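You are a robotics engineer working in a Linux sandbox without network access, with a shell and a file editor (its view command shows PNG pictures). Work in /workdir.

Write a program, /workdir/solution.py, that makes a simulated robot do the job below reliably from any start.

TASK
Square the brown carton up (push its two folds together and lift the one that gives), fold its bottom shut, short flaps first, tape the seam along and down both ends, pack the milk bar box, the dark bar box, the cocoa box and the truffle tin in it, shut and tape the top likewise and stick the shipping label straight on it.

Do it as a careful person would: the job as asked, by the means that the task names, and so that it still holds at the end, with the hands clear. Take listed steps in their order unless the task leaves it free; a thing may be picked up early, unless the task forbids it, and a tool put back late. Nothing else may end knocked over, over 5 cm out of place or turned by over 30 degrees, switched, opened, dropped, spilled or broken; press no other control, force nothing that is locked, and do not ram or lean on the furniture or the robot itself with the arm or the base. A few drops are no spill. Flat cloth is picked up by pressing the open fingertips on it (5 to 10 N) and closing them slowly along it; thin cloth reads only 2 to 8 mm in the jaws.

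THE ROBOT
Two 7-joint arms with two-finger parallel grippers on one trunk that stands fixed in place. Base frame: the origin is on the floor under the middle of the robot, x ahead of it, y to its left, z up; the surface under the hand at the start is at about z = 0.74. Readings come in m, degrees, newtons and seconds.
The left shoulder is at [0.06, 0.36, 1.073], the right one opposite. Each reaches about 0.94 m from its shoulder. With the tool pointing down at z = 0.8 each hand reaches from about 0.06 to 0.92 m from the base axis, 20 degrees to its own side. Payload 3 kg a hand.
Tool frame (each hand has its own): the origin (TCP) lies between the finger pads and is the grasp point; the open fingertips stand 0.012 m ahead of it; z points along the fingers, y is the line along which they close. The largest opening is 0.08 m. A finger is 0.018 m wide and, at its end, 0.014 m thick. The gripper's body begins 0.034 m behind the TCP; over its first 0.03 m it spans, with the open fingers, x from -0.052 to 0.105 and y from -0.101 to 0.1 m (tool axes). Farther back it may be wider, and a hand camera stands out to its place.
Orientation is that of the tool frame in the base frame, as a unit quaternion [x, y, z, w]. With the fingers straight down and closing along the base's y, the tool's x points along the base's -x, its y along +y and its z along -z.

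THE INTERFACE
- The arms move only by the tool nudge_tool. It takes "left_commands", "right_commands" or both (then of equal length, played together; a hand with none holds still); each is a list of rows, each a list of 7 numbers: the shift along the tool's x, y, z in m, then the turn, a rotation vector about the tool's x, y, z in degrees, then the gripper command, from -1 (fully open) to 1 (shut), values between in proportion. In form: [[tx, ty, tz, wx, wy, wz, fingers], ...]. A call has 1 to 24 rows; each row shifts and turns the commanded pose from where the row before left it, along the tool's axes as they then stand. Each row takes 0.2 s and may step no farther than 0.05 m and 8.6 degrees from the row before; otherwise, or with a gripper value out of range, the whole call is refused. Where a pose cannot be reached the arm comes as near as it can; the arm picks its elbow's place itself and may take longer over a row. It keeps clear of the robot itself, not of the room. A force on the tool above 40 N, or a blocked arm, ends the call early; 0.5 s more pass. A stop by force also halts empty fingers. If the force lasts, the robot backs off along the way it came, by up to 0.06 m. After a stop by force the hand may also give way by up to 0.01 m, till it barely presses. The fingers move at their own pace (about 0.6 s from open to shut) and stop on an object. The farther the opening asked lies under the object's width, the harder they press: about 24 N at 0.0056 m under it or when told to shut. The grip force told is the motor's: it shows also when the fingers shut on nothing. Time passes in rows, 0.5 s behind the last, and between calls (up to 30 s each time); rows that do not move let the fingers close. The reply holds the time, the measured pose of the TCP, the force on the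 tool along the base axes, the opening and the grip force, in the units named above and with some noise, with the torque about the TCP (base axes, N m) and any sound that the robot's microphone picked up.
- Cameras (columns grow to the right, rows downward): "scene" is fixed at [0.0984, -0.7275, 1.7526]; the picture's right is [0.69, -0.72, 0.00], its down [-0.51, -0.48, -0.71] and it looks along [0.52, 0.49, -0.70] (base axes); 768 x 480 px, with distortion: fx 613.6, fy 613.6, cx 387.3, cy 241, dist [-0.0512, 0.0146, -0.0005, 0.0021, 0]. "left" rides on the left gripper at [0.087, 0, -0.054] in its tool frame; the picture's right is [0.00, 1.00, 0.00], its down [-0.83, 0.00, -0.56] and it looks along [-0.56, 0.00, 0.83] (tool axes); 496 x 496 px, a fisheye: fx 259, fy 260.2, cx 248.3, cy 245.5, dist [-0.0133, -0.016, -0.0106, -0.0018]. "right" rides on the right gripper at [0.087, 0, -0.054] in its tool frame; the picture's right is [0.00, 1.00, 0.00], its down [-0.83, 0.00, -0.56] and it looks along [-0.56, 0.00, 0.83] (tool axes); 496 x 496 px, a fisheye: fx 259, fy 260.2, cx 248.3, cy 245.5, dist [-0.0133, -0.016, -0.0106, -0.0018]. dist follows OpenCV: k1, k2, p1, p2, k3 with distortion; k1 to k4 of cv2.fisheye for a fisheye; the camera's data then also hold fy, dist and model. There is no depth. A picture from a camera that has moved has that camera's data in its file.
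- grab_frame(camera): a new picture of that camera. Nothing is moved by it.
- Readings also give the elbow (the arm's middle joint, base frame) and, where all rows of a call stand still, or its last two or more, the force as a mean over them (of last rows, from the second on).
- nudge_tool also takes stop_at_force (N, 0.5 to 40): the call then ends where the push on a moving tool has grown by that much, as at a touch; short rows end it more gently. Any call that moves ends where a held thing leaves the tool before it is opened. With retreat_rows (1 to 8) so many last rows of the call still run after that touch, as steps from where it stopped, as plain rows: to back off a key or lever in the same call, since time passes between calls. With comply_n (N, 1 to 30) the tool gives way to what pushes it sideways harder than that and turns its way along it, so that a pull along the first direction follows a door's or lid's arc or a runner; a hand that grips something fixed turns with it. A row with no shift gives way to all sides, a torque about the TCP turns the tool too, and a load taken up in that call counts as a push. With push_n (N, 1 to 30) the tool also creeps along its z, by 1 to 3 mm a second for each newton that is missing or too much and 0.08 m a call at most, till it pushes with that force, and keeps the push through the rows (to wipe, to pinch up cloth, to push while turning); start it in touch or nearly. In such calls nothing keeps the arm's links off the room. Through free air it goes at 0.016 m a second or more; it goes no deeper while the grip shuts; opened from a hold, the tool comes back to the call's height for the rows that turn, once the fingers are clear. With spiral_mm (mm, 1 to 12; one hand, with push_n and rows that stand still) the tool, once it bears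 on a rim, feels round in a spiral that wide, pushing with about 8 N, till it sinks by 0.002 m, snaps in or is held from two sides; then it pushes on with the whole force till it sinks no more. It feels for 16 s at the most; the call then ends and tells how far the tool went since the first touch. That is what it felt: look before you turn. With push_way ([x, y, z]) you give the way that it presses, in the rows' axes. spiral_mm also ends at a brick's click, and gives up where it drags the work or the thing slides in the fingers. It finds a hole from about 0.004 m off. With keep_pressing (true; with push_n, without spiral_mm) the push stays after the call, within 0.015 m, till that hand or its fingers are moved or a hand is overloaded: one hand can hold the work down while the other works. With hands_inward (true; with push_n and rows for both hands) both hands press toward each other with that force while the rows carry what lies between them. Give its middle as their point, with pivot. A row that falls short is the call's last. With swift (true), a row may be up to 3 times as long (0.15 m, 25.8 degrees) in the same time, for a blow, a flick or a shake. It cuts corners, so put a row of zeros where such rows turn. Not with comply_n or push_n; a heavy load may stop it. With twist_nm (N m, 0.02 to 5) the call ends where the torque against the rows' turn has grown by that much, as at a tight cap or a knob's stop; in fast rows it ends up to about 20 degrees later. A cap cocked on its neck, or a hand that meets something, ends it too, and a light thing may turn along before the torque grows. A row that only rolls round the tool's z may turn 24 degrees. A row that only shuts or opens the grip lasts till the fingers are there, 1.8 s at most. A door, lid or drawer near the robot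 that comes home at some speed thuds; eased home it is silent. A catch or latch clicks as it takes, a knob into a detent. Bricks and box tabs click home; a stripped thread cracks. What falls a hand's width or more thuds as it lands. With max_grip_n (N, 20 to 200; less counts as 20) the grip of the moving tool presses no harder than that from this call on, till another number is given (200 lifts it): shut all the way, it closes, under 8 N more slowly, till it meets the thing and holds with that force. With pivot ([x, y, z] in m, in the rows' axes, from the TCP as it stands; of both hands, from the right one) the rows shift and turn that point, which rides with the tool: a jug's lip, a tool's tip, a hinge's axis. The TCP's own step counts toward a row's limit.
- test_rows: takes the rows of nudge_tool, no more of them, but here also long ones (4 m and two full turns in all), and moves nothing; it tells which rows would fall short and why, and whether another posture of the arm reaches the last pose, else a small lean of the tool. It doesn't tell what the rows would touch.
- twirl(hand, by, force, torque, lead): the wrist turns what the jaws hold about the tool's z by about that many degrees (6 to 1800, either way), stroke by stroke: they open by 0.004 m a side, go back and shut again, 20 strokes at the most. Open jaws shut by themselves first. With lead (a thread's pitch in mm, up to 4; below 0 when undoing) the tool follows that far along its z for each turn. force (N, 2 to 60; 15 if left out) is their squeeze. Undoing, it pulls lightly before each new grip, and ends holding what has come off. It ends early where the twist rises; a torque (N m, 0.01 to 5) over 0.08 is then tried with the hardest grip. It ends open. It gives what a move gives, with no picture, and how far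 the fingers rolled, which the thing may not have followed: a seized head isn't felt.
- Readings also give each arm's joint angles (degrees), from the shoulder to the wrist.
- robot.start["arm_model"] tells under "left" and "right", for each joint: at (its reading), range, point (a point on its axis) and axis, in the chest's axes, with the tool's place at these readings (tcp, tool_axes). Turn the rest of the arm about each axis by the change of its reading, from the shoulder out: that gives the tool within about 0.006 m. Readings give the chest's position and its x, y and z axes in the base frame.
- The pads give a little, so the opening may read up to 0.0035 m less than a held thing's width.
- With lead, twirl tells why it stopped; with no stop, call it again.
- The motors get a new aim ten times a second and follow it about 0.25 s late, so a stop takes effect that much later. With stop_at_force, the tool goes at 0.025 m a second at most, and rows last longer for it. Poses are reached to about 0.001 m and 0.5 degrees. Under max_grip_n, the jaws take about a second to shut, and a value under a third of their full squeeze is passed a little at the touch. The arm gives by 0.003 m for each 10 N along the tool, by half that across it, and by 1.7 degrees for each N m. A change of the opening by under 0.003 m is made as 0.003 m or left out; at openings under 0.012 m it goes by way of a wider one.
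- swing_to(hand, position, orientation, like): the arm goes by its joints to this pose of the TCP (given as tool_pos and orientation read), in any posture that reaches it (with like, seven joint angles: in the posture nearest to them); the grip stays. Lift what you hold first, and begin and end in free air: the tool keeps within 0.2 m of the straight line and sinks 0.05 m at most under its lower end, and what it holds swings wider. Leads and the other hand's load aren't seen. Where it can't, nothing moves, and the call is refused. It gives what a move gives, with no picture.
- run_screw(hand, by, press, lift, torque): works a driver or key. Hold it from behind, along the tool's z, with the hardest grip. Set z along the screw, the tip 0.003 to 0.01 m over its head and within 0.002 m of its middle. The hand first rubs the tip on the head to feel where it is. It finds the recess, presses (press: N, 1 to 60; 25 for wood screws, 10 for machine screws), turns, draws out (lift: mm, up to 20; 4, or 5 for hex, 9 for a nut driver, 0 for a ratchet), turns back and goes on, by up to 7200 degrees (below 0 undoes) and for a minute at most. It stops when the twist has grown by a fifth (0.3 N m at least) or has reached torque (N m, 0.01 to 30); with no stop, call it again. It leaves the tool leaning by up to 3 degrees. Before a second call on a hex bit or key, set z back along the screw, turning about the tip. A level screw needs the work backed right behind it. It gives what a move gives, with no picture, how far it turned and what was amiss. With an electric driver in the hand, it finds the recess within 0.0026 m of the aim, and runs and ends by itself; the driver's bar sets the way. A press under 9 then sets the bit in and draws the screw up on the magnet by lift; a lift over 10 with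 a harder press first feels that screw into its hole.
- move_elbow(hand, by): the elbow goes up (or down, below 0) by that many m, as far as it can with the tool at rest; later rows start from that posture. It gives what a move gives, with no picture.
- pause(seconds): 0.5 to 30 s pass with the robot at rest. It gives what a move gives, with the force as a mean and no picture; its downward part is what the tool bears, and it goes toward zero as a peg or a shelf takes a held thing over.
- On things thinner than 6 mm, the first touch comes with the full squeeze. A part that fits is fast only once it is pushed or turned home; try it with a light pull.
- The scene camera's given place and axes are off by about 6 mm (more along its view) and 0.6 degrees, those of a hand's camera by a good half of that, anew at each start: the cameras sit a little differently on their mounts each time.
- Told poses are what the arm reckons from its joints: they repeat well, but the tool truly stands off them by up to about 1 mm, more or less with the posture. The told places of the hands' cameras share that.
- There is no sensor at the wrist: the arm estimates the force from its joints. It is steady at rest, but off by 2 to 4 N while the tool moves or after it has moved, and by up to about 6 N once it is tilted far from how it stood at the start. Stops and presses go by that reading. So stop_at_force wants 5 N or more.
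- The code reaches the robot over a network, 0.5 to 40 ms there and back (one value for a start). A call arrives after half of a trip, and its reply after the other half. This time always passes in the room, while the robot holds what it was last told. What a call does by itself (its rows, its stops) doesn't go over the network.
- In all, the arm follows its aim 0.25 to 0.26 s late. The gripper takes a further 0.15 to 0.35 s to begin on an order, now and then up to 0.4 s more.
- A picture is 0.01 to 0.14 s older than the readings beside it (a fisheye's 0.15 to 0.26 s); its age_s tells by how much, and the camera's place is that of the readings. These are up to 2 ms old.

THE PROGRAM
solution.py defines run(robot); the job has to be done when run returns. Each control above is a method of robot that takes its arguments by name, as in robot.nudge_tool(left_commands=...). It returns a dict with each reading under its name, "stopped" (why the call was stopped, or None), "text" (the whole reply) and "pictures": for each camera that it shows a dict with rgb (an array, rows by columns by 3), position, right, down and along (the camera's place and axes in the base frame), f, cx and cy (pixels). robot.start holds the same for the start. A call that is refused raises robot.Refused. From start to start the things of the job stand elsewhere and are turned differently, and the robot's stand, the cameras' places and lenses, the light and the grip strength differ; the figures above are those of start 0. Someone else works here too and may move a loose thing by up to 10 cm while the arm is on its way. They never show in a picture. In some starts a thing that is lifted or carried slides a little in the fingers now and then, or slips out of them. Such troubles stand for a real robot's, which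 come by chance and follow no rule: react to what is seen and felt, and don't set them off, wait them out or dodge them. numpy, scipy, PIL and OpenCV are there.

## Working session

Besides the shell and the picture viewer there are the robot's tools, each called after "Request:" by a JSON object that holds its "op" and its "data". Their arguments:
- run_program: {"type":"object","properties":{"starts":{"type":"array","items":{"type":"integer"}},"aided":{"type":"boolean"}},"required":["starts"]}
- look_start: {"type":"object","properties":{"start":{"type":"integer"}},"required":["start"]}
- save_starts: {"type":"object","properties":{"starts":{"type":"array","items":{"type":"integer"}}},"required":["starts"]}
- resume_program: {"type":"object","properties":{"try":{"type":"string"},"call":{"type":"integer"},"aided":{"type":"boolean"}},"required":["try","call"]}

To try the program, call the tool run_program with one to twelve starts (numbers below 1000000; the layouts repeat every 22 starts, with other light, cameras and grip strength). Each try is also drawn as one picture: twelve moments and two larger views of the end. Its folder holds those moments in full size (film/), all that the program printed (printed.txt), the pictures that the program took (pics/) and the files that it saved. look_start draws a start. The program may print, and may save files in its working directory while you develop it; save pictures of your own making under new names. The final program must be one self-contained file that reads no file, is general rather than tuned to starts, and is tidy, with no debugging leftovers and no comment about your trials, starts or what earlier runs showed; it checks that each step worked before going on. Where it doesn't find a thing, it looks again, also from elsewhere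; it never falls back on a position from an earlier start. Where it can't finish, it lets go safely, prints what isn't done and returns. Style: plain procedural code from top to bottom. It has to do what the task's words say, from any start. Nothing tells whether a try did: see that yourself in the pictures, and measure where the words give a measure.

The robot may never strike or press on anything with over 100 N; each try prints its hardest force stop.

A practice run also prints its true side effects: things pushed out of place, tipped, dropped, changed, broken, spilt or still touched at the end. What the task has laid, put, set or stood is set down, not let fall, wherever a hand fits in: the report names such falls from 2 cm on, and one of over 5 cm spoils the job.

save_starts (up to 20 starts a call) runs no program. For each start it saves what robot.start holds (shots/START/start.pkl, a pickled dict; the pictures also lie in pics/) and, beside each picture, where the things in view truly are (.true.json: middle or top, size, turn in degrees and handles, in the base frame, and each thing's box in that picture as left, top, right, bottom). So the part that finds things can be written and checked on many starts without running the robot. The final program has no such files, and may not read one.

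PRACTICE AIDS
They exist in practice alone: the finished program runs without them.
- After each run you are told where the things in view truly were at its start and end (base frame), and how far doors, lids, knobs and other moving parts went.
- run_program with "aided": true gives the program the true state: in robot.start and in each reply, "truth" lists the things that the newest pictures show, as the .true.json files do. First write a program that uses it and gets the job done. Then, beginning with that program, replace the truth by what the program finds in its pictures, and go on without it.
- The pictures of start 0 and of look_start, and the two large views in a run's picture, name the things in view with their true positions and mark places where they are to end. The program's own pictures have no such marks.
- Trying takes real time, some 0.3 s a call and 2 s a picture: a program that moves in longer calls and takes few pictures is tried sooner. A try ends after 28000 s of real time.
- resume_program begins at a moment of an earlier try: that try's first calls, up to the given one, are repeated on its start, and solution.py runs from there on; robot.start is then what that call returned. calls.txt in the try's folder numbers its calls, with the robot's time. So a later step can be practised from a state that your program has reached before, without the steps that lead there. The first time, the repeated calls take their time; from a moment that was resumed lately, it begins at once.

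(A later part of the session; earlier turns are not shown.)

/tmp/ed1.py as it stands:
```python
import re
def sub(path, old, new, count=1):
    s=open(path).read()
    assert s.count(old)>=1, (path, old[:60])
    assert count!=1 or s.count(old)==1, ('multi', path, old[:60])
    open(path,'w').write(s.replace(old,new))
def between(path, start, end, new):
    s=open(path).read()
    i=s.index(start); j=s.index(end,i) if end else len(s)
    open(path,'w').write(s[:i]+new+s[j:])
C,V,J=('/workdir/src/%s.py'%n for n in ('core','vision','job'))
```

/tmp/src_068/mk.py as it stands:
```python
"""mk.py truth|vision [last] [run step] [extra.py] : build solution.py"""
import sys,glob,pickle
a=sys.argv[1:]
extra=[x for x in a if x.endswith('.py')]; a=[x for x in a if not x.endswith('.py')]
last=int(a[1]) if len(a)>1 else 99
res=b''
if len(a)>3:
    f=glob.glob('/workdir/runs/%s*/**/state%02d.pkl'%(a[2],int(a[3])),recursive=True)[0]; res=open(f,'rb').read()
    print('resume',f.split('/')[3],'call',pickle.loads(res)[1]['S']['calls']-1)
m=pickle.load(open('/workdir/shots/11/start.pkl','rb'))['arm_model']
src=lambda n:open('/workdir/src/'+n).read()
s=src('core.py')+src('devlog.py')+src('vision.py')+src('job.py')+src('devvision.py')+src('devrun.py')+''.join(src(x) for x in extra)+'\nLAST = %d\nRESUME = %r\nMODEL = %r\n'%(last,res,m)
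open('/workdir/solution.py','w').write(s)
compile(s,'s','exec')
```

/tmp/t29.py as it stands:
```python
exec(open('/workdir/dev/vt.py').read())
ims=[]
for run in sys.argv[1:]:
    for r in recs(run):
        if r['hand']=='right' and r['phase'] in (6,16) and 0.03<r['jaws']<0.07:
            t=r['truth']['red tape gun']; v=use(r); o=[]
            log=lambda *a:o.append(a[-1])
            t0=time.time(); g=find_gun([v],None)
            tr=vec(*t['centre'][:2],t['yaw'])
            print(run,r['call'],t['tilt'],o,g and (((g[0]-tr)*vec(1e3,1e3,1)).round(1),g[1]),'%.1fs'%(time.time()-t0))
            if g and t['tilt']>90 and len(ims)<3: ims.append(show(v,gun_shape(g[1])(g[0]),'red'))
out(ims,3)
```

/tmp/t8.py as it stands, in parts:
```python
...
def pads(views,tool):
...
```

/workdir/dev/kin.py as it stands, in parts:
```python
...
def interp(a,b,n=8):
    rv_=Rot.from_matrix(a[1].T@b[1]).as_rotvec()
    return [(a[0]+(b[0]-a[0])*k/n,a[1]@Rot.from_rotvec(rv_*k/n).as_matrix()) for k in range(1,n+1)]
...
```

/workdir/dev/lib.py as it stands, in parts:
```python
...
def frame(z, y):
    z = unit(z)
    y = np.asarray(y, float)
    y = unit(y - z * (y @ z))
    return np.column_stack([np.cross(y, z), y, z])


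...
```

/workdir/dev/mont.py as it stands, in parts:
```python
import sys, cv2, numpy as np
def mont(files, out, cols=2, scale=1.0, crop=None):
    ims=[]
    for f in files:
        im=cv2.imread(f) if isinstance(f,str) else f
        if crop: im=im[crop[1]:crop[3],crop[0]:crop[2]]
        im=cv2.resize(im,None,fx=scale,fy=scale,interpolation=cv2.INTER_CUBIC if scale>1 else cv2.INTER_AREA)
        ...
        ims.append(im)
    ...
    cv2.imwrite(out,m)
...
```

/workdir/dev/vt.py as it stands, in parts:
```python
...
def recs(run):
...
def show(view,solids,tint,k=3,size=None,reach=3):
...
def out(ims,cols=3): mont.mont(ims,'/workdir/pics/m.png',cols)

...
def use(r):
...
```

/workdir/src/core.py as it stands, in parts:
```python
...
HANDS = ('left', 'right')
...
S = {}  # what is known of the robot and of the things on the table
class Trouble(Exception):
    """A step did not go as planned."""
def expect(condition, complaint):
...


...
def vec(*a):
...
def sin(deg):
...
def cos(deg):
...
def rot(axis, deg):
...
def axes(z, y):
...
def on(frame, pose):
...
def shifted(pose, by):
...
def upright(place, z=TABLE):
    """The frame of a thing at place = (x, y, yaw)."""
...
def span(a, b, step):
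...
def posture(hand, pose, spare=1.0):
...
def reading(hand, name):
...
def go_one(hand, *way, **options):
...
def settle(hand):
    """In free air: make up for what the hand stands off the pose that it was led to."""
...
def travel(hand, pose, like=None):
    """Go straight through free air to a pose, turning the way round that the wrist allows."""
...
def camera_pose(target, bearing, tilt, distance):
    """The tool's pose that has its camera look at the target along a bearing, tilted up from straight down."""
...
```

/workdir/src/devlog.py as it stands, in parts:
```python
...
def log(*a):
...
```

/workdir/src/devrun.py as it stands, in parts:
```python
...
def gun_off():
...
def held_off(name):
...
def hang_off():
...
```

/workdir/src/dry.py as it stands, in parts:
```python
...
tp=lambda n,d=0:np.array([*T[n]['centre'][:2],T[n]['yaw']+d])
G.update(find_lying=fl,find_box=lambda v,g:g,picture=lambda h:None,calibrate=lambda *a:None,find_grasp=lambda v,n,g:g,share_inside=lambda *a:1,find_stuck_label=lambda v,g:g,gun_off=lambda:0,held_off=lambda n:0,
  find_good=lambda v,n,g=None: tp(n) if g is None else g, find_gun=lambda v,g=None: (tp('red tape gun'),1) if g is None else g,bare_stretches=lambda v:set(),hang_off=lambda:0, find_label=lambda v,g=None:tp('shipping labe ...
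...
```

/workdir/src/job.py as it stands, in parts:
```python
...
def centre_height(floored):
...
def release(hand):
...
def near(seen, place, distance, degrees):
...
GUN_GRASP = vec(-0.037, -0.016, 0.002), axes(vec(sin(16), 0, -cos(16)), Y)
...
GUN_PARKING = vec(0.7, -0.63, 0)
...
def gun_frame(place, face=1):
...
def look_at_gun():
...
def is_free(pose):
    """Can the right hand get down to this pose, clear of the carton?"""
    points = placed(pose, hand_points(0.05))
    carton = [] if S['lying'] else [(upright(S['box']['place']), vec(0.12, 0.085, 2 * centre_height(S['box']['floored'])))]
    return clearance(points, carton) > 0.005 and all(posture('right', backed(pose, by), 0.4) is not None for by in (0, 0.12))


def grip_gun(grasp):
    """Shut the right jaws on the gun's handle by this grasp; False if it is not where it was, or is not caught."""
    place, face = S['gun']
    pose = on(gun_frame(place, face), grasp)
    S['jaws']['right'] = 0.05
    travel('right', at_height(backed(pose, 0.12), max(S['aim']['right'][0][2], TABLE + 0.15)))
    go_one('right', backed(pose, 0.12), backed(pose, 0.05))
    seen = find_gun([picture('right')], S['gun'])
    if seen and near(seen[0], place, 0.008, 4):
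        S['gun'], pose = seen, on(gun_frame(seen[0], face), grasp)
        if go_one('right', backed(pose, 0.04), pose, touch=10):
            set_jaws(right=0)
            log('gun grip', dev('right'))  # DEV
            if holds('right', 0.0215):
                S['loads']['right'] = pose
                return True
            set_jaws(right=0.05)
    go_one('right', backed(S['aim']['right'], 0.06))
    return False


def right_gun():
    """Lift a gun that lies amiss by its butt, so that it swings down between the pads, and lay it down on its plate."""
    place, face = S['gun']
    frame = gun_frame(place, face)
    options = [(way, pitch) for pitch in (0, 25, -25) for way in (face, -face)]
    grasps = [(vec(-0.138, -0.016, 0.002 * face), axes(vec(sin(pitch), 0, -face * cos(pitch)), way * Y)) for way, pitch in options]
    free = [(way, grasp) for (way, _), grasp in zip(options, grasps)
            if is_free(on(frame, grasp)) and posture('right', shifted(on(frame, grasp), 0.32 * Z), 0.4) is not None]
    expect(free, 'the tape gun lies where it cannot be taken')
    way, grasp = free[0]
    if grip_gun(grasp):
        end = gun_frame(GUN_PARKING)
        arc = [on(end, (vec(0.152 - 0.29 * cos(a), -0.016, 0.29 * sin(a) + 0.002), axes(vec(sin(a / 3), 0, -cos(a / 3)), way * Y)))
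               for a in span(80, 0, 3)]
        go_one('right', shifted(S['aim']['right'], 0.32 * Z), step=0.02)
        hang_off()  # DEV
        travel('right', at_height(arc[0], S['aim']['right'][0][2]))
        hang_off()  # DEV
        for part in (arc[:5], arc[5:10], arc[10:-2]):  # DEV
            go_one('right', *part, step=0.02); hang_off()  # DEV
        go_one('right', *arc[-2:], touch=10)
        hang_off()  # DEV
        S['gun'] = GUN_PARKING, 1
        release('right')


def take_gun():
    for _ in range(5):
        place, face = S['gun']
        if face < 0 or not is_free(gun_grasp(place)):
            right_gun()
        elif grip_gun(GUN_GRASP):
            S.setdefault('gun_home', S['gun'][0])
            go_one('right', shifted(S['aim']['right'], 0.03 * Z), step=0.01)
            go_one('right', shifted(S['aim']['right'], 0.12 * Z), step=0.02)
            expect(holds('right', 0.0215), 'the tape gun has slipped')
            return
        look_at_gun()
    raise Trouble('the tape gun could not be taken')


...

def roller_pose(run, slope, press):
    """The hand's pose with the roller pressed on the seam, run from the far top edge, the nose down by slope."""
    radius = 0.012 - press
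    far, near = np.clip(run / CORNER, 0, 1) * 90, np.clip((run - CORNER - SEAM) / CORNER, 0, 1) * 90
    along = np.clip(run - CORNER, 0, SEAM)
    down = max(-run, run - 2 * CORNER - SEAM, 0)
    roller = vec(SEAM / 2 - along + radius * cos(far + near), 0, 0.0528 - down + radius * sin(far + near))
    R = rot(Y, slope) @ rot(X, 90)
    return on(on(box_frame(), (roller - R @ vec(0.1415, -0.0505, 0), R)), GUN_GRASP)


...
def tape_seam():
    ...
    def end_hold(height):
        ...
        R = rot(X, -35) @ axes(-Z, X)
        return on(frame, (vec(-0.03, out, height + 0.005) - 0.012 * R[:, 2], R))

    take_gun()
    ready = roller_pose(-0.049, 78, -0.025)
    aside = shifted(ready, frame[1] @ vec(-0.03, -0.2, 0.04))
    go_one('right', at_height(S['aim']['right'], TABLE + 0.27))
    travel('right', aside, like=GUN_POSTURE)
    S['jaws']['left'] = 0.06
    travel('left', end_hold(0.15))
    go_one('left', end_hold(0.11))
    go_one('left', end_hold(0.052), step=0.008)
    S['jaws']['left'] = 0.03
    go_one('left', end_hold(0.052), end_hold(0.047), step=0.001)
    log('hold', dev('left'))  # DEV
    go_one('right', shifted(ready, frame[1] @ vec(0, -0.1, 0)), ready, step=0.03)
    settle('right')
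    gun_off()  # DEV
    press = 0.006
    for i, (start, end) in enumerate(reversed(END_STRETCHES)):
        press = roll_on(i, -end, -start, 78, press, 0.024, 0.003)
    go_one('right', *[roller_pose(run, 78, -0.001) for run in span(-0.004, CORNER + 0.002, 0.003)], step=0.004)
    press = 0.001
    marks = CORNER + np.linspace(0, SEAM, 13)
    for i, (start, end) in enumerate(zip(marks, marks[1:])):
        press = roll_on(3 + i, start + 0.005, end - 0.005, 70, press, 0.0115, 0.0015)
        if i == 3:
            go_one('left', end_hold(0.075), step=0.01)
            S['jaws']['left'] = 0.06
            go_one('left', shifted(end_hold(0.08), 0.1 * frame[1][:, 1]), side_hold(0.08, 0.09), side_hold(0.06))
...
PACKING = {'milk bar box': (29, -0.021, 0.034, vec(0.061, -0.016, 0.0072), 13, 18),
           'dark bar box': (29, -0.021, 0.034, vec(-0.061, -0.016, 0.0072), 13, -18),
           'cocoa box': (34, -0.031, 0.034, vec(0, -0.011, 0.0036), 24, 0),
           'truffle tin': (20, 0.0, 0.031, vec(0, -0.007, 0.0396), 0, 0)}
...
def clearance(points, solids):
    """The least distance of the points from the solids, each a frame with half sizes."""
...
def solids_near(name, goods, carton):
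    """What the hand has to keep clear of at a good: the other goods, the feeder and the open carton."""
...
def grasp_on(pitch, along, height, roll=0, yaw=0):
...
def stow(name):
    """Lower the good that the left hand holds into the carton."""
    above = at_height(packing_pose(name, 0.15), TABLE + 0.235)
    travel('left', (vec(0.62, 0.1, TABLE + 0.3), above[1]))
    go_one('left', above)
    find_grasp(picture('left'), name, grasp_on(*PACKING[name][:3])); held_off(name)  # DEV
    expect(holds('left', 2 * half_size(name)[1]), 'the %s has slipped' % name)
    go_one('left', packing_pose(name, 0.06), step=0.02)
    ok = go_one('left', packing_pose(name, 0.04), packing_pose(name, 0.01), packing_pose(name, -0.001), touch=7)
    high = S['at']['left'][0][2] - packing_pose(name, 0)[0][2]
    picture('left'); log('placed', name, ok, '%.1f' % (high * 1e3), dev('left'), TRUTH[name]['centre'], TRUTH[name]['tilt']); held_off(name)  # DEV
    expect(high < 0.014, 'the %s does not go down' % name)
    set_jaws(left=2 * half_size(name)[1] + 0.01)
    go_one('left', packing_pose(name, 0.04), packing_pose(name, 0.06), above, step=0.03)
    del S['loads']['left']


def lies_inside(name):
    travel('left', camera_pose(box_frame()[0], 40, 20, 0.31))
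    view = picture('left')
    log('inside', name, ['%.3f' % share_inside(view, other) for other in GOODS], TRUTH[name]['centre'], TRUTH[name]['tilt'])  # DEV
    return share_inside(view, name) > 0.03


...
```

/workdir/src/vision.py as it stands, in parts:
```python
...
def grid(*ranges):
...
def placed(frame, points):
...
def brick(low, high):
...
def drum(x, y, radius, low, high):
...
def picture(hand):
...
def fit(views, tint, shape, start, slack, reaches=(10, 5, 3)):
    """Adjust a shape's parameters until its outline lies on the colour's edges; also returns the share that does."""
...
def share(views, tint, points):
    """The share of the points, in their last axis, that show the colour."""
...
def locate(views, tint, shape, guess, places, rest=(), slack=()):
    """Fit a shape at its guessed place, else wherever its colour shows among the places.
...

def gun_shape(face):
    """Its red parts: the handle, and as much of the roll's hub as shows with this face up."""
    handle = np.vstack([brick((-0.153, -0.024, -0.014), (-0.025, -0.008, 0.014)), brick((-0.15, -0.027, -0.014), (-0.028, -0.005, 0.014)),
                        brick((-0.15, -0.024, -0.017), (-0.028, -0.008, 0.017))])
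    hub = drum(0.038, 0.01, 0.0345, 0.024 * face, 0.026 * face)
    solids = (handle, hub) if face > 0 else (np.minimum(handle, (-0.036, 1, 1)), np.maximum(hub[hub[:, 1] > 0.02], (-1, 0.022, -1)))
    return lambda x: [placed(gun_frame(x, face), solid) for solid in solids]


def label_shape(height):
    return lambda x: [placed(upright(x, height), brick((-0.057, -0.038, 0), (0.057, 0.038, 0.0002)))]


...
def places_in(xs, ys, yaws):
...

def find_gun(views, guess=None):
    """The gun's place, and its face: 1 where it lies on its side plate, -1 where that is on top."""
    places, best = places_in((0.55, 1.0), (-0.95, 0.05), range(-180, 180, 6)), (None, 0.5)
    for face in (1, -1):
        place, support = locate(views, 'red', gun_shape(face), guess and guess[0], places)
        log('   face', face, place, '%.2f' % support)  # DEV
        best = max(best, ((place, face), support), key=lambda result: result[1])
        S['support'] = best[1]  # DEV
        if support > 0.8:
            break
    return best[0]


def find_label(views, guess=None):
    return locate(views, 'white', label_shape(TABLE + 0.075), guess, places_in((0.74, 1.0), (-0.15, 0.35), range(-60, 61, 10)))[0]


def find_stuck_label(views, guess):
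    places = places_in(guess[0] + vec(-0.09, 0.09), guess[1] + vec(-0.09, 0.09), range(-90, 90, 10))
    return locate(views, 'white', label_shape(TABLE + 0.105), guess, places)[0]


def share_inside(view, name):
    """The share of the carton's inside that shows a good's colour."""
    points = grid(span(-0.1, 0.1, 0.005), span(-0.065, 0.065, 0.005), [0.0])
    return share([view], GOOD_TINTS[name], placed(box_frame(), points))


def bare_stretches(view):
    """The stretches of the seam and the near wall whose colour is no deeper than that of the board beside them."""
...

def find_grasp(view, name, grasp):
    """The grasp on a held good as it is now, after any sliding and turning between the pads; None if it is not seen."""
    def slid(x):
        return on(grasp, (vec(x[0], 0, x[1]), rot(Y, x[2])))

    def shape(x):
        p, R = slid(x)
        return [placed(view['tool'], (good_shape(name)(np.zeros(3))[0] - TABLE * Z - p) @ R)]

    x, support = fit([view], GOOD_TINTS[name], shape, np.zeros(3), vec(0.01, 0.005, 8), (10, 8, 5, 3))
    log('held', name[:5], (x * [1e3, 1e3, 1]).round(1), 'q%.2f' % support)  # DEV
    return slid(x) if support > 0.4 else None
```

```bash
cd /workdir && cat > /tmp/e.py <<'E'
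exec(open('/tmp/ed1.py').read())
between(V,'def find_gun(','def find_label(','''def find_gun(views, guess=None):
    """The gun's place, and its face: 1 where it lies on its side plate, -1 where that is on top."""
    places, best = places_in((0.55, 1.0), (-0.95, 0.05), range(-180, 180, 6)), (None, 0.62)
    for face in (guess[1], -guess[1]) if guess else (1, -1):
        place, support = locate(views, 'red', gun_shape(face), guess and guess[0], places)
        if place is not None:
            hub = gun_shape(face)(place)[1]
            support *= min(1, share(views, 'red', (hub + hub.mean(0)) / 2) / 0.5)
        log('   face', face, place, '%.2f' % support) if support < 0.8 else 0  # DEV
        best = max(best, ((place, face), support), key=lambda result: result[1])
        S['support'] = best[1]  # DEV
        if support > 0.8:
            break
    return best[0]


def gun_sits(view):
    """Is the handle still at its place between the right hand's pads?"""
    def shape(x):
        p, R = on(GUN_GRASP, (vec(x[0], 0, x[1]), rot(Y, x[2])))
        return [placed(S['at']['right'], (gun_handle() - p) @ R)]

    x, support = fit([view], 'red', shape, np.zeros(3), vec(0.01, 0.01, 5))
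    log('sits', (x * [1e3, 1e3, 1]).round(1), 'q%.2f' % support)  # DEV
    return True  # DEV
    return support > 0.5 and np.linalg.norm(x[:2]) < 0.008 and abs(x[2]) < 6


''')
between(V,'def find_grasp(',None,'')
s=open(V).read().rstrip('\n')+'\n'; open(V,'w').write(s)
between(V,'def gun_shape(','def label_shape(','''def gun_handle():
    return np.vstack([brick((-0.153, -0.024, -0.014), (-0.025, -0.008, 0.014)), brick((-0.15, -0.027, -0.014), (-0.028, -0.005, 0.014)),
                      brick((-0.15, -0.024, -0.017), (-0.028, -0.008, 0.017))])


def gun_shape(face):
    """Its red parts: the handle, and as much of the roll's hub as shows with this face up."""
    handle, hub = gun_handle(), drum(0.038, 0.01, 0.0345, 0.024 * face, 0.026 * face)
    solids = (handle, hub) if face > 0 else (np.minimum(handle, (-0.036, 1, 1)), np.maximum(hub[hub[:, 1] > 0.02], (-1, 0.022, -1)))
    return lambda x: [placed(gun_frame(x, face), solid) for solid in solids]


''')
sub(J,'''    seen = find_gun([picture('right')], S['gun'])
    if seen and near(seen[0], place, 0.008, 4):
        S['gun'], pose = seen, on(gun_frame(seen[0], face), grasp)
''','''    seen, support = fit([picture('right')], 'red', gun_shape(face), place, vec(0.02, 0.02, 12))
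    log('gun hover', ((seen - place) * [1e3, 1e3, 1]).round(1), 'q%.2f' % support)  # DEV
    if support > 0.6 and near(seen, place, 0.008, 4):
        S['gun'], pose = (seen, face), on(gun_frame(seen, face), grasp)
''')
sub(J,'''    S['jaws']['left'] = 0.06
    travel('left', end_hold(0.15))
    go_one('left', end_hold(0.11))
''','''    go_one('right', shifted(ready, frame[1] @ vec(0, -0.1, 0)), ready, step=0.03)
    settle('right')
    S['jaws']['left'] = 0.06
    travel('left', end_hold(0.15))
    expect(gun_sits(picture('left')), 'the tape gun has slid in the jaws')
    go_one('left', end_hold(0.11))
''')
sub(J,'''    go_one('right', shifted(ready, frame[1] @ vec(0, -0.1, 0)), ready, step=0.03)
    settle('right')
    gun_off()  # DEV
''','''    gun_off()  # DEV
''')
sub(J,"    find_grasp(picture('left'), name, grasp_on(*PACKING[name][:3])); held_off(name)  # DEV\n","")
sub(J,"return share_inside(view, name) > 0.03","return share_inside(view, name) > (0.08 if 'cocoa' in name else 0.04)")
E
python3 /tmp/e.py
cat > src/x3.py <<'E'


_dev_step = dev_step


def dev_step(i, job):
    r = _dev_step(i, job)
    if r and i == S.get('first'):
        S['aim'] = dict(S['at']); S['jaws'] = {h: round(float(reading(h, 'finger_gap')), 3) for h in HANDS}; S['loads'] = {}
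        if not isinstance(S['gun'], tuple):
            S['gun'] = S['gun'], 1
        S['bare'] = set(range(18))
        look_at_gun()
    return r
E
sed -i "s/find_grasp=lambda v,n,g:g,/gun_sits=lambda v:True,fit=lambda v,t,s,p,k:(p,1),/" src/dry.py
python3 src/mk.py vision && python3 src/dry.py 10; python3 src/dry.py 1;  python3 /tmp/t29.py 069_start10 069_start4 | cut -c1-150 | head -50; sed -n 555,575p runs/069_start10/calls.txt | cut -c1-120
```

```text
move milk bar box [ 0.638 -0.048 84.   ] -> [ 0.743  0.084 84.   ]
move dark bar box [  0.624   0.053 -14.   ] -> [  0.603   0.084 -44.   ]
move truffle tin [  0.873   0.094 -27.   ] -> [  0.86    0.131 -27.   ]
astray []
LIMIT right [-5, -14, 29, 170, 145, 73, -66]
LIMIT left [-35, 8, 61, 135, 9, 13, -208]
The carton is packed, taped and labelled.
cpu 3.9
move milk bar box [ 0.628  0.01  97.   ] -> [ 0.65   0.296 67.   ]
astray []
LIMIT right [-5, -14, 29, 170, 145, 73, -66]
The carton is packed, taped and labelled.
cpu 2.6
069_start10 200 0 [] (array([  73.8,   26.9, -160.9]), 1) 0.3s
069_start10 264 0 [] (array([-3.3,  0. ,  0.5]), 1) 0.3s
069_start10 557 0 [] (array([  73.4,   26.1, -162.5]), 1) 0.3s
069_start10 576 176 ['0.00', '0.00'] None 0.6s
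069_start10 581 176 ['0.00'] (array([-1. , -0.6, -1.1]), -1) 0.6s
069_start10 585 176 ['0.00', '0.00'] None 0.6s
069_start10 591 176 ['0.00'] (array([-1.5, -0.5, -1.4]), -1) 0.6s
069_start10 595 176 ['0.00', '0.00'] None 0.5s
069_start10 601 176 ['0.00'] (array([-1.4, -0.4, -1.2]), -1) 0.6s
069_start10 605 176 ['0.00', '0.00'] None 0.5s
069_start10 610 176 ['0.00'] (array([-1.1, -0.1, -1.2]), -1) 0.6s
069_start10 624 176 ['0.00', '0.00'] None 0.6s
069_start10 630 176 ['0.00'] (array([-1.2, -0.4, -1.1]), -1) 0.6s
069_start10 634 176 ['0.00', '0.00'] None 0.5s
069_start10 640 176 ['0.00'] (array([-0.8,  0.4, -0.7]), -1) 0.6s
069_start10 644 176 ['0.00', '0.00'] None 0.5s
069_start10 650 176 ['0.00'] (array([-1.7, -0.4, -1.3]), -1) 0.6s
069_start10 654 176 ['0.00'] (array([-0.4,  2.7, -0.2]), -1) 0.6s
069_start10 660 176 ['0.00'] (array([-0.9,  0.2, -1.2]), -1) 0.6s
069_start10 674 176 ['0.00', '0.00'] None 0.5s
069_start10 680 176 ['0.00'] (array([-1.4, -0.2, -0.7]), -1) 0.6s
069_start10 684 176 ['0.00', '0.00'] None 0.5s
069_start10 690 176 ['0.00'] (array([-0.6, -0.2, -0.9]), -1) 0.6s
069_start10 694 176 ['0.00', '0.00'] None 0.5s
069_start10 700 176 ['0.00'] (array([-1.6, -0.1, -1.1]), -1) 0.6s
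069_start10 704 176 ['0.00', '0.00'] None 0.5s
069_start10 710 176 ['0.00'] (array([-0.7,  0.5, -1.1]), -1) 0.6s
069_start4 185 0 [] (array([  59.9,   41.7, -139.2]), 1) 0.2s
069_start4 249 0 [] (array([ 54.3, -25.2, 102.8]), 1) 0.3s
069_start4 525 0 [] (array([  70. ,   30.5, -161.3]), 1) 0.3s
069_start4 567 176 ['0.00', '0.00'] None 0.5s
069_start4 572 176 ['0.00', '0.00'] None 0.6s
069_start4 575 176 ['0.00', '0.00'] None 0.6s
069_start4 578 176 ['0.00', '0.00'] None 0.6s
069_start4 592 176 ['0.00', '0.00'] None 0.5s
069_start4 597 176 ['0.00', '0.00'] None 0.6s
069_start4 600 176 ['0.00', '0.00'] None 0.6s
069_start4 603 176 ['0.00', '0.00'] None 0.6s
069_start4 617 176 ['0.00', '0.00'] None 0.5s
069_start4 622 176 ['0.00', '0.00'] None 0.6s
069_start4 625 176 ['0.00', '0.00'] None 0.6s
069_start4 628 176 ['0.00', '0.47'] None 0.6s
555 913.3 s nudge_tool
556 914.3 s pause
557 914.3 s grab_frame
558 917.7 s nudge_tool
559 919.8 s nudge_tool
560 920.9 s nudge_tool
561 922.7 s nudge_tool
562 922.7 s grab_frame
563 923.9 s nudge_tool
564 925.3 s nudge_tool
565 926.1 s nudge_tool
566 927.0 s nudge_tool
567 927.9 s nudge_tool
568 930.3 s nudge_tool
569 931.3 s pause
570 931.3 s grab_frame
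571 932.3 s pause
572 932.3 s grab_frame
573 935.4 s nudge_tool
574 938.1 s nudge_tool
575 939.1 s pause
```

```bash
cd /workdir && python3 src/mk.py vision 17 069_start10 16 x3.py
```

```text
resume 069_start10 call 553
```

Request:
{"op": "resume_program", "data": {"try": "069_start10", "call": 572, "aided": true}}

```text
start 10: the program ran to its end; ended at 1116 s after 148 calls; force stops 0; side effects: pk gun on the floor; picture: runs/070_start10/film.png
truly, at the start (base frame, m): brown carton middle [0.674, -0.276, 0.742], turned -73.0 degrees; milk bar box middle [0.638, -0.048, 0.758], turned 84.0 degrees; brown carton inside top [0.631, -0.289, 0.818], turned -73.0 degrees; dark bar box middle [0.624, 0.053, 0.758], turned -14.0 degrees; cocoa box middle [0.665, 0.183, 0.758], turned -142.0 degrees; truffle tin middle [0.873, 0.094, 0.758], turned -27.0 degrees; shipping label middle [0.849, -0.039, 0.815], turned -99.0 degrees; brown carton left bottom flap middle [0.583, -0.267, 0.748], turned to 0.0 degrees (shut 90.0, open 0.0); brown carton front bottom flap middle [0.589, -0.302, 0.742], turned to 0.0 degrees (shut 90.0, open 0.0); brown carton back bottom flap middle [0.633, -0.445, 0.751], turned to 0.0 degrees (shut 90.0, open 0.0); brown carton left wall middle [0.664, -0.242, 0.748], turned to 2.0 degrees (shut 90.0, open 0.0); brown carton back wall middle [0.718, -0.419, 0.751], turned to 178.0 degrees (shut 90.0, open 0.0); brown carton right bottom flap middle [0.647, -0.478, 0.744], turned to -0.0 degrees (shut 90.0, open 0.0); brown carton right wall middle [0.728, -0.453, 0.744], turned to 2.0 degrees (shut 90.0, open 0.0); brown carton left top flap middle [0.745, -0.217, 0.748], turned to 0.0 degrees (shut 90.0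, open 0.0); brown carton front top flap middle [0.759, -0.25, 0.742], turned to 0.0 degrees (shut 90.0, open 0.0)
truly, at the end (base frame, m): brown carton middle [0.665, -0.273, 0.792], turned 162.0 degrees; milk bar box middle [0.734, -0.232, 0.765], turned 70.0 degrees; truffle tin middle [0.685, -0.208, 0.798], turned -171.0 degrees; shipping label middle [0.849, -0.039, 0.815], turned -99.0 degrees; brown carton right top flap middle [0.617, -0.175, 0.84], turned to 88.6 degrees (shut 90.0, open 0.0); brown carton back top flap middle [0.699, -0.153, 0.867], turned to 50.8 degrees (shut 90.0, open 0.0); brown carton right wall middle [0.581, -0.164, 0.792], turned to 88.0 degrees (shut 90.0, open 0.0); brown carton front top flap middle [0.674, -0.247, 0.87], turned to 44.9 degrees (shut 90.0, open 0.0); brown carton back wall middle [0.709, -0.125, 0.792], turned to 92.0 degrees (shut 90.0, open 0.0); brown carton left top flap middle [0.757, -0.223, 0.84], turned to 88.4 degrees (shut 90.0, open 0.0); brown carton left wall middle [0.793, -0.234, 0.792], turned to 88.0 degrees (shut 90.0, open 0.0)
truly, parts that move: brown carton left bottom flap turns from 90 (shut) to 0 (open) degrees: 0 at the start, 0 to 122.3 on the way, 89.7 at the end; brown carton front bottom flap turns from 90 (shut) to 0 (open) degrees: 0 at the start, -61.8 to 90.3 on the way, 90 at the end; brown carton back bottom flap turns from 90 (shut) to 0 (open) degrees: 0 at the start, -61.9 to 90.3 on the way, 90 at the end; brown carton left wall turns from 90 (shut) to 0 (open) degrees: 2 at the start, 2 to 134.1 on the way, 88 at the end; brown carton back wall turns from 90 (shut) to 0 (open) degrees: 178 at the start, 45.9 to 178 on the way, 92 at the end; brown carton right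 bottom flap turns from 90 (shut) to 0 (open) degrees: -0 at the start, -0 to 129.7 on the way, 89.7 at the end; brown carton right wall turns from 90 (shut) to 0 (open) degrees: 2 at the start, 2 to 134.1 on the way, 88 at the end; brown carton left top flap turns from 90 (shut) to 0 (open) degrees: 0 at the start, -89 to 132 on the way, 88.4 at the end
tape_seam: the tape gun is not to be seen
tape_seam: the tape gun is not to be seen
tape_seam: the tape gun is not to be seen
tape_seam: the tape gun is not to be seen
Stopped, since the tape gun is not to be seen. Not done: taping the top, sticking the label on.
```

```bash
cd /workdir && head -30 runs/070_start10/log.txt | cut -c1-260
```

```text
#553 === step 16 taping the top t=932
#554 MOVED red tape gun [0.757, -0.639, 0.769] -4.0 [0.753, -0.72, 0.767] 23.0
#557    face 1 [   0.587   -0.784 -157.969] 0.00
#557 gun (0.752 -0.721 22) e(-0.9 -0.5 -1.1) q0.95 face -1
#561 gun hover [1.7 3.2 1.2] q0.93
#563 gun grip dp[-0.3 -0.9 -0.2] dr[-0.3 -0.3 -0.4] F[0 0 1] g21.9/36
#565 hang [ 0.621 -0.757  1.079] dir [ 0.557  0.032 -0.83 ] tilt 122 yaw 23.0 handle-tcp 44.3 age 0 dp[-0.1 -0.8  0. ] dr[-0.1  0.2 -0.4] F[ 1 -1 -5] g21.9/36
#567 hang [ 0.802 -0.647  1.08 ] dir [-0.031  0.188 -0.982] tilt 92 yaw 171.0 handle-tcp 43.9 age 0 dp[0. 0. 0.] dr[0. 0. 0.] F[-1 -2 -4] g21.9/36
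#569 hang [ 0.744 -0.646  1.04 ] dir [-0.105  0.179 -0.978] tilt 96 yaw -177.0 handle-tcp 44.3 age 0 dp[-0.4 -0.2  0. ] dr[-0.1  0.1  0.3] F[ 1  0 -5] g21.9/35
#571 hang [ 0.679 -0.647  1.013] dir [-0.2   -0.032 -0.979] tilt 101 yaw -133.0 handle-tcp 42.2 age 0 dp[ 0.1 -1.   9. ] dr[-2.6  0.2  0.5] F[ 2  0 12] g25.3/36
#573 hang [ 0.561 -0.65   0.802] dir [-0.558  0.179 -0.81 ] tilt 124 yaw -179.0 handle-tcp 43.9 age 0 dp[-2.6 -3.6  0.9] dr[-0.5  0.8  0.3] F[-6  2  2] g21.9/36
#575 hang [ 0.561 -0.65   0.799] dir [-0.578  0.168 -0.799] tilt 125 yaw -179.0 handle-tcp 44.1 age 0 dp[0. 0. 0.] dr[0. 0. 0.] F[-3  0 -3] g21.9/36
#576 >> heard: thud, thud
#582    face 1 None 0.00
#582    face -1 None 0.00
#582 gun NOT SEEN q0.62
#585    face 1 None 0.00
#585    face -1 None 0.00
#585 gun NOT SEEN q0.62
#588    face 1 None 0.00
#588    face -1 None 0.00
#588 gun NOT SEEN q0.62
#591    face 1 None 0.00
#591    face -1 None 0.00
#591 gun NOT SEEN q0.62
#594    face 1 None 0.00
#594    face -1 None 0.00
#594 gun NOT SEEN q0.62
#597    face 1 None 0.00
#597    face -1 None 0.00
```

View /workdir/runs/070_start10/film.png

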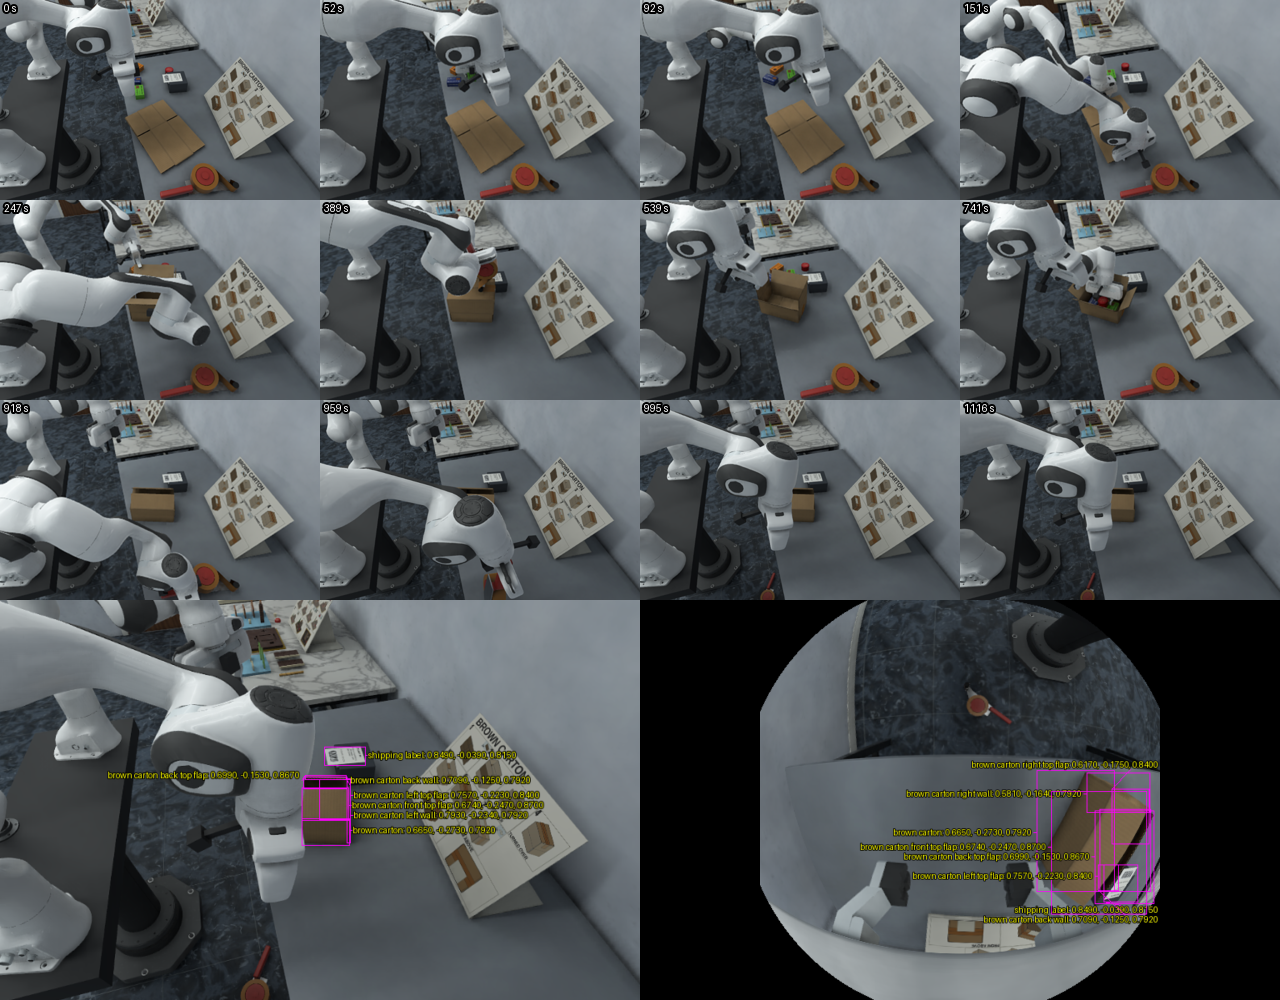

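```bash
cd /workdir && cat > /tmp/e.py <<'E'
exec(open('/tmp/ed1.py').read())
between(J,'def right_gun():','def take_gun():','''def right_gun():
    """Lift a gun that lies amiss by its butt, so that it swings down between the pads, and tip it over its nose onto its plate."""
    def grasp(way, pitch):
        return vec(-0.138, -0.016, 0.002 * face), axes(vec(sin(pitch), 0, -face * cos(pitch)), way * Y)

    def tipping(slope):
        nose = vec(0.1535, -0.016, np.interp(slope, [20, 50], [0.003, -0.003]))
        lean = np.interp(slope, [5, 45], [0, 55 - pitch])
        return on(upright(GUN_PARKING), (nose + rot(Y, slope) @ vec(-0.2915, 0, 0.028), axes(vec(sin(lean), 0, -cos(lean)), way * Y)))

    place, face = S['gun']
    for pitch, way in grid((0, 25, -25), (face, -face)):
        pose = on(gun_frame(place, face), grasp(way, pitch))
        if is_free(pose) and posture('right', shifted(pose, 0.3 * Z), 0.4) is not None:
            break
    else:
        raise Trouble('the tape gun lies where it cannot be taken')
    if grip_gun(grasp(way, pitch)):
        go_one('right', shifted(S['aim']['right'], 0.3 * Z), step=0.02)
        hang_off()  # DEV
        travel('right', shifted(tipping(85), 0.035 * Z))
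        hang_off()  # DEV
        go_one('right', *[tipping(slope) for slope in span(85, 55, 3)], step=0.02); hang_off()  # DEV
        go_one('right', *[tipping(slope) for slope in span(55, 30, 3)], step=0.02); hang_off()  # DEV
        go_one('right', *[tipping(slope) for slope in span(30, 0, 3)], step=0.02); hang_off()  # DEV
        S['gun'] = GUN_PARKING, 1
        release('right')


''')
E
python3 /tmp/e.py; python3 src/mk.py vision 17 069_start10 16 x3.py; sed -n 113,122p runs/069_start4/log.txt | cut -c1-700
```

```text
resume 069_start10 call 553
#550 >> heard: snap
#550 >> stopped in row 6 (right hand): the held thing left the tool; the commanded pose is now the measured one
#550 TROUBLE expect:23 < go:184 < go_one:194 < roll_on:1052 < tape_seam:1089 < attempt:1564 a move was stopped: stopped in row 6 (right hand): the held thing left the tool; the commanded pose is now the measured one
#550 dp[ 1.  -1.2  9.2] dr[-0.2 -0.6  0.1] F[0 0 7] g29.6/1 [ 42  43   2  92 -31  23  51] dp[0. 0. 0.] dr[0. 0. 0.] F[ 4 -3 -3] g0.0/34 [-29  35  34  99  75  51  43]
#551 KB=90 KT=87 FT=87 LB=90 LT=90 LW=88 RB=90 RT=90 {'brown': ([0.663, -0.272, 0.792], 161.0, 90), 'milk ': ([0.734, -0.231, 0.765], -110.0, 0), 'dark ': ([0.627, -0.193, 0.765], 71.0, 0), 'cocoa': ([0.684, -0.208, 0.761], 72.0, 0), 'truff': ([0.683, -0.204, 0.798], 99.0, 0), 'red t': ([0.859, -0.216, 0.768], -67.0, 177)}
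#563 box (0.683 -0.196 -19) e(-0.3 1.2 0.3) q0.90 a92 [85 80 54 53] true a88 [88, 88, 53, 53]
#567 gun NOT SEEN q0.00
#572 gun NOT SEEN q0.26
#575 gun NOT SEEN q0.19
#578 gun NOT SEEN q0.21
```

Request:
{"op": "resume_program", "data": {"try": "069_start10", "call": 572, "aided": true}}

```text
start 10: the program ran to its end; ended at 1104 s after 108 calls; force stops 0; side effects: none; picture: runs/071_start10/film.png
truly, at the start (base frame, m): brown carton middle [0.674, -0.276, 0.742], turned -73.0 degrees; milk bar box middle [0.638, -0.048, 0.758], turned 84.0 degrees; brown carton inside top [0.631, -0.289, 0.818], turned -73.0 degrees; dark bar box middle [0.624, 0.053, 0.758], turned -14.0 degrees; cocoa box middle [0.665, 0.183, 0.758], turned -142.0 degrees; truffle tin middle [0.873, 0.094, 0.758], turned -27.0 degrees; shipping label middle [0.849, -0.039, 0.815], turned -99.0 degrees; brown carton left bottom flap middle [0.583, -0.267, 0.748], turned to 0.0 degrees (shut 90.0, open 0.0); brown carton front bottom flap middle [0.589, -0.302, 0.742], turned to 0.0 degrees (shut 90.0, open 0.0); brown carton back bottom flap middle [0.633, -0.445, 0.751], turned to 0.0 degrees (shut 90.0, open 0.0); brown carton left wall middle [0.664, -0.242, 0.748], turned to 2.0 degrees (shut 90.0, open 0.0); brown carton back wall middle [0.718, -0.419, 0.751], turned to 178.0 degrees (shut 90.0, open 0.0); brown carton right bottom flap middle [0.647, -0.478, 0.744], turned to -0.0 degrees (shut 90.0, open 0.0); brown carton right wall middle [0.728, -0.453, 0.744], turned to 2.0 degrees (shut 90.0, open 0.0); brown carton left top flap middle [0.745, -0.217, 0.748], turned to 0.0 degrees (shut 90.0, open 0.0); brown carton front top flap middle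 [0.759, -0.25, 0.742], turned to 0.0 degrees (shut 90.0, open 0.0)
truly, at the end (base frame, m): brown carton middle [0.666, -0.272, 0.792], turned 161.0 degrees; shipping label middle [0.849, -0.039, 0.815], turned -99.0 degrees; brown carton right top flap middle [0.619, -0.174, 0.839], turned to 90.0 degrees (shut 90.0, open 0.0); brown carton front top flap middle [0.678, -0.236, 0.843], turned to 90.2 degrees (shut 90.0, open 0.0); brown carton back top flap middle [0.698, -0.161, 0.843], turned to 90.3 degrees (shut 90.0, open 0.0); brown carton right wall middle [0.582, -0.163, 0.792], turned to 88.0 degrees (shut 90.0, open 0.0); brown carton back wall middle [0.71, -0.125, 0.792], turned to 92.0 degrees (shut 90.0, open 0.0); brown carton left top flap middle [0.758, -0.223, 0.839], turned to 90.0 degrees (shut 90.0, open 0.0); brown carton left wall middle [0.794, -0.234, 0.792], turned to 88.0 degrees (shut 90.0, open 0.0)
truly, parts that move: brown carton left bottom flap turns from 90 (shut) to 0 (open) degrees: 0 at the start, 0 to 89.7 on the way, 89.7 at the end; brown carton front bottom flap turns from 90 (shut) to 0 (open) degrees: 0 at the start, 0 to 0 on the way, 0 at the end; brown carton back bottom flap turns from 90 (shut) to 0 (open) degrees: 0 at the start, 0 to 0 on the way, 0 at the end; brown carton left wall turns from 90 (shut) to 0 (open) degrees: 2 at the start, 2 to 88 on the way, 88 at the end; brown carton back wall turns from 90 (shut) to 0 (open) degrees: 178 at the start, 92 to 178 on the way, 92 at the end; brown carton right bottom flap turns from 90 (shut) to 0 (open) degrees: -0 at the start, -0 to 89.7 on the way, 89.7 at the end; brown carton right wall turns from 90 (shut) to 0 (open) degrees: 2 at the start, 2 to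 88 on the way, 88 at the end; brown carton left top flap turns from 90 (shut) to 0 (open) degrees: 0 at the start, 0 to 90 on the way, 90 at the end
The carton is packed, taped and labelled.
```

```bash
cd /workdir && head -40 runs/071_start10/log.txt | cut -c1-260
```

```text
#553 === step 16 taping the top t=932
#554 MOVED red tape gun [0.757, -0.639, 0.769] -4.0 [0.753, -0.72, 0.767] 23.0
#557    face 1 [   0.587   -0.784 -157.911] 0.00
#557 gun (0.752 -0.721 22) e(-1.0 -0.6 -1.1) q0.93 face -1
#561 gun hover [1.6 3.5 1.3] q0.91
#563 gun grip dp[ 0.3 -1.4 -0.3] dr[-0.3 -0.4 -0.2] F[0 0 1] g21.9/36
#565 hang [ 0.62  -0.758  1.059] dir [ 0.592  0.053 -0.804] tilt 125 yaw 23.0 handle-tcp 44.1 age 0 dp[-0.4 -1.2 -0.1] dr[-0.1  0.1 -0.4] F[ 1 -1 -5] g21.9/36
#567 hang [ 0.856 -0.647  1.066] dir [ 0.41   0.179 -0.894] tilt 65 yaw -1.0 handle-tcp 43.5 age 0 dp[0. 0. 0.] dr[0. 0. 0.] F[ 0  0 -6] g21.9/36
#569 hang [ 0.708 -0.647  0.997] dir [ 0.503  0.168 -0.848] tilt 59 yaw -2.0 handle-tcp 44.1 age 0 dp[-1.7 -0.9  4.9] dr[-0.9 -1.5  0.2] F[ 1 -1  3] g21.9/36
#571 hang [ 0.614 -0.648  0.914] dir [ 0.833  0.169 -0.527] tilt 32 yaw -1.0 handle-tcp 44.3 age 0 dp[-1.6 -1.9  2.8] dr[-0.7 -0.2  0. ] F[ 1 -2 -1] g21.9/36
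#573 hang [ 0.56  -0.648  0.774] dir [ 0.983  0.18  -0.032] tilt 2 yaw 0.0 handle-tcp 48.1 age 0 dp[-2.1 -2.3  2.9] dr[-0.6 -0.1  0.3] F[0 1 0] g21.9/36
#580 gun (0.697 -0.631 -0) e(-3.5 0.3 -0.1) q0.97 face 1
#584 gun hover [ 3.4 -0.5 -0.2] q0.98
#586 gun grip dp[ 0.3  0.1 -0.7] dr[-0.2  0.  -0.1] F[-1  0  2] g21.9/36
#590 swing right [ 0.732 -0.427  1.018] [-52  36  38 100  61  65  43] [-23  30   2  99  76  79  39]
#596 sits [  6.4  -6.5 -10.7] q0.50
#599 hold dp[ 0.4 -0.8  5.7] dr[-0.1 -0.4 -0.4] F[-1  0 11] g30.8/1
#601 gun off [-0.5  2.   0.2] [-0.3  1.1  1.4] g21.9
#614 side hold dp[1.6 0.1 9.4] dr[ 0.1 -0.1 -0.2] F[-4  2 19] g60.5/0
#630 gun off [-0.4  1.9  0.9] [ 0.1 -0.2  0.7] g21.9
#636 >> heard: snap
#636 cut 50.0 heard: snap 6 6 6 4 4 4 4 4 4 4 4 4 4 4 4 4 4 4
#640 swing left [0.5  0.4  1.08] [-58 -28  48 136  23  65 -24] [ -5 -18   0 137   0  61  -5]
#651 gun (0.753 -0.639 -4) e(-2.7 -0.6 0.3) q0.97 face 1
#659 box (0.686 -0.199 -19) e(-1.9 -0.1 0.5) q0.93 a92 [90 83 86 88] true a88 [90, 90, 90, 90]
#661 === step 17 sticking the label on t=1104
```

```bash
cd /workdir && cat > /tmp/t31.py <<'E'
exec(open('/workdir/dev/vt.py').read())
ims=[]
for run in sys.argv[1:]:
    for r in recs(run):
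        if r['hand']=='left' and r['phase'] in (6,16) and 0.055<r['jaws']<0.065:
            v=use(r); p,R=GUN_GRASP
            ims.append(cv2.resize(r['rgb'][:,:,::-1].copy(),(400,400)))
            ims.append(show(v,[placed(S['at']['right'], (gun_handle() - p) @ R)],'red',size=90))
out(ims[:6],2)
E
python3 /tmp/t31.py 071
```

```text
(no output)
```

View /workdir/pics/m.png

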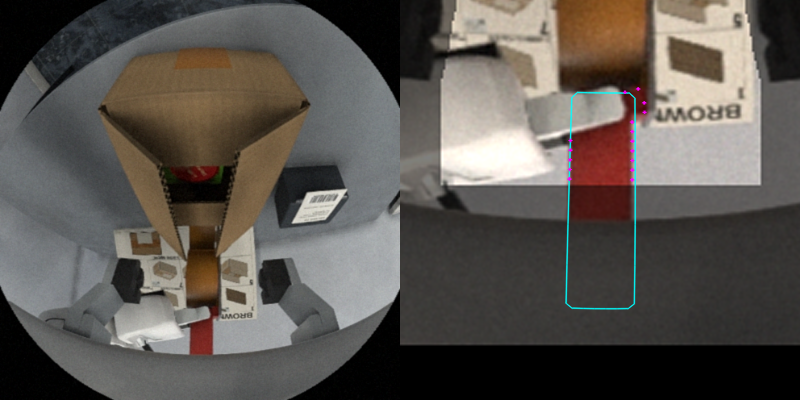

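```bash
cd /workdir && cat > /tmp/e.py <<'E'
exec(open('/tmp/ed1.py').read())
between(V,'def gun_sits(','def find_label(','')
sub(J,'def roller_pose(','''def check_gun():
    """The left hand looks whether the handle is still at its place between the right pads."""
    def shape(x):
        p, R = on(GUN_GRASP, (vec(x[0], 0, x[1]), rot(Y, x[2])))
        return [placed(S['at']['right'], (gun_handle() - p) @ R)]

    travel('left', camera_pose(shape(np.zeros(3))[0].mean(0), -45, 60, 0.33))
    slide, support = fit([picture('left')], 'red', shape, np.zeros(3), vec(0.01, 0.01, 5))
    log('sits', (slide * [1e3, 1e3, 1]).round(1), 'q%.2f' % support)  # DEV
    expect(support > 0.5 and np.linalg.norm(slide[:2]) < 0.009 and abs(slide[2]) < 6, 'the tape gun has slid in the jaws')


def roller_pose(''')
sub(J,'''    travel('left', end_hold(0.15))
    expect(gun_sits(picture('left')), 'the tape gun has slid in the jaws')
''','''    check_gun()
    travel('left', end_hold(0.15))
''')
sub(J,'''    carton = [] if S['lying'] else [(upright(S['box']['place']), vec(0.12, 0.085, 2 * centre_height(S['box']['floored'])))]
    return clearance(points, carton) > 0.005 and all(''','''    carton = [] if S['lying'] else [(upright(S['box']['place']), vec(0.12, 0.085, centre_height(S['box']['floored']) + 0.06))]
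    return clearance(points, carton + solids_near(None, S['goods'], None)) > 0.005 and all(''')
sub(J,'''        hang_off()  # DEV
        travel('right', shifted(tipping(85), 0.035 * Z))
        hang_off()  # DEV
        go_one('right', *[tipping(slope) for slope in span(85, 55, 3)], step=0.02); hang_off()  # DEV
        go_one('right', *[tipping(slope) for slope in span(55, 30, 3)], step=0.02); hang_off()  # DEV
        go_one('right', *[tipping(slope) for slope in span(30, 0, 3)], step=0.02); hang_off()  # DEV
''','''        travel('right', shifted(tipping(85), 0.035 * Z))
        hang_off()  # DEV
        go_one('right', *[tipping(slope) for slope in span(85, 0, 3)], step=0.02)
        hang_off()  # DEV
''')
E
python3 /tmp/e.py; python3 src/mk.py vision; python3 src/dry.py 4;  python3 src/mk.py vision 17 069_start4 16 x3.py
```

```text
move cocoa box [   0.827    0.309 -117.   ] -> [  0.837   0.296 -87.   ]
astray []
LIMIT right [-5, -14, 29, 170, 145, 73, -66]
The carton is packed, taped and labelled.
cpu 2.6
resume 069_start4 call 521
```

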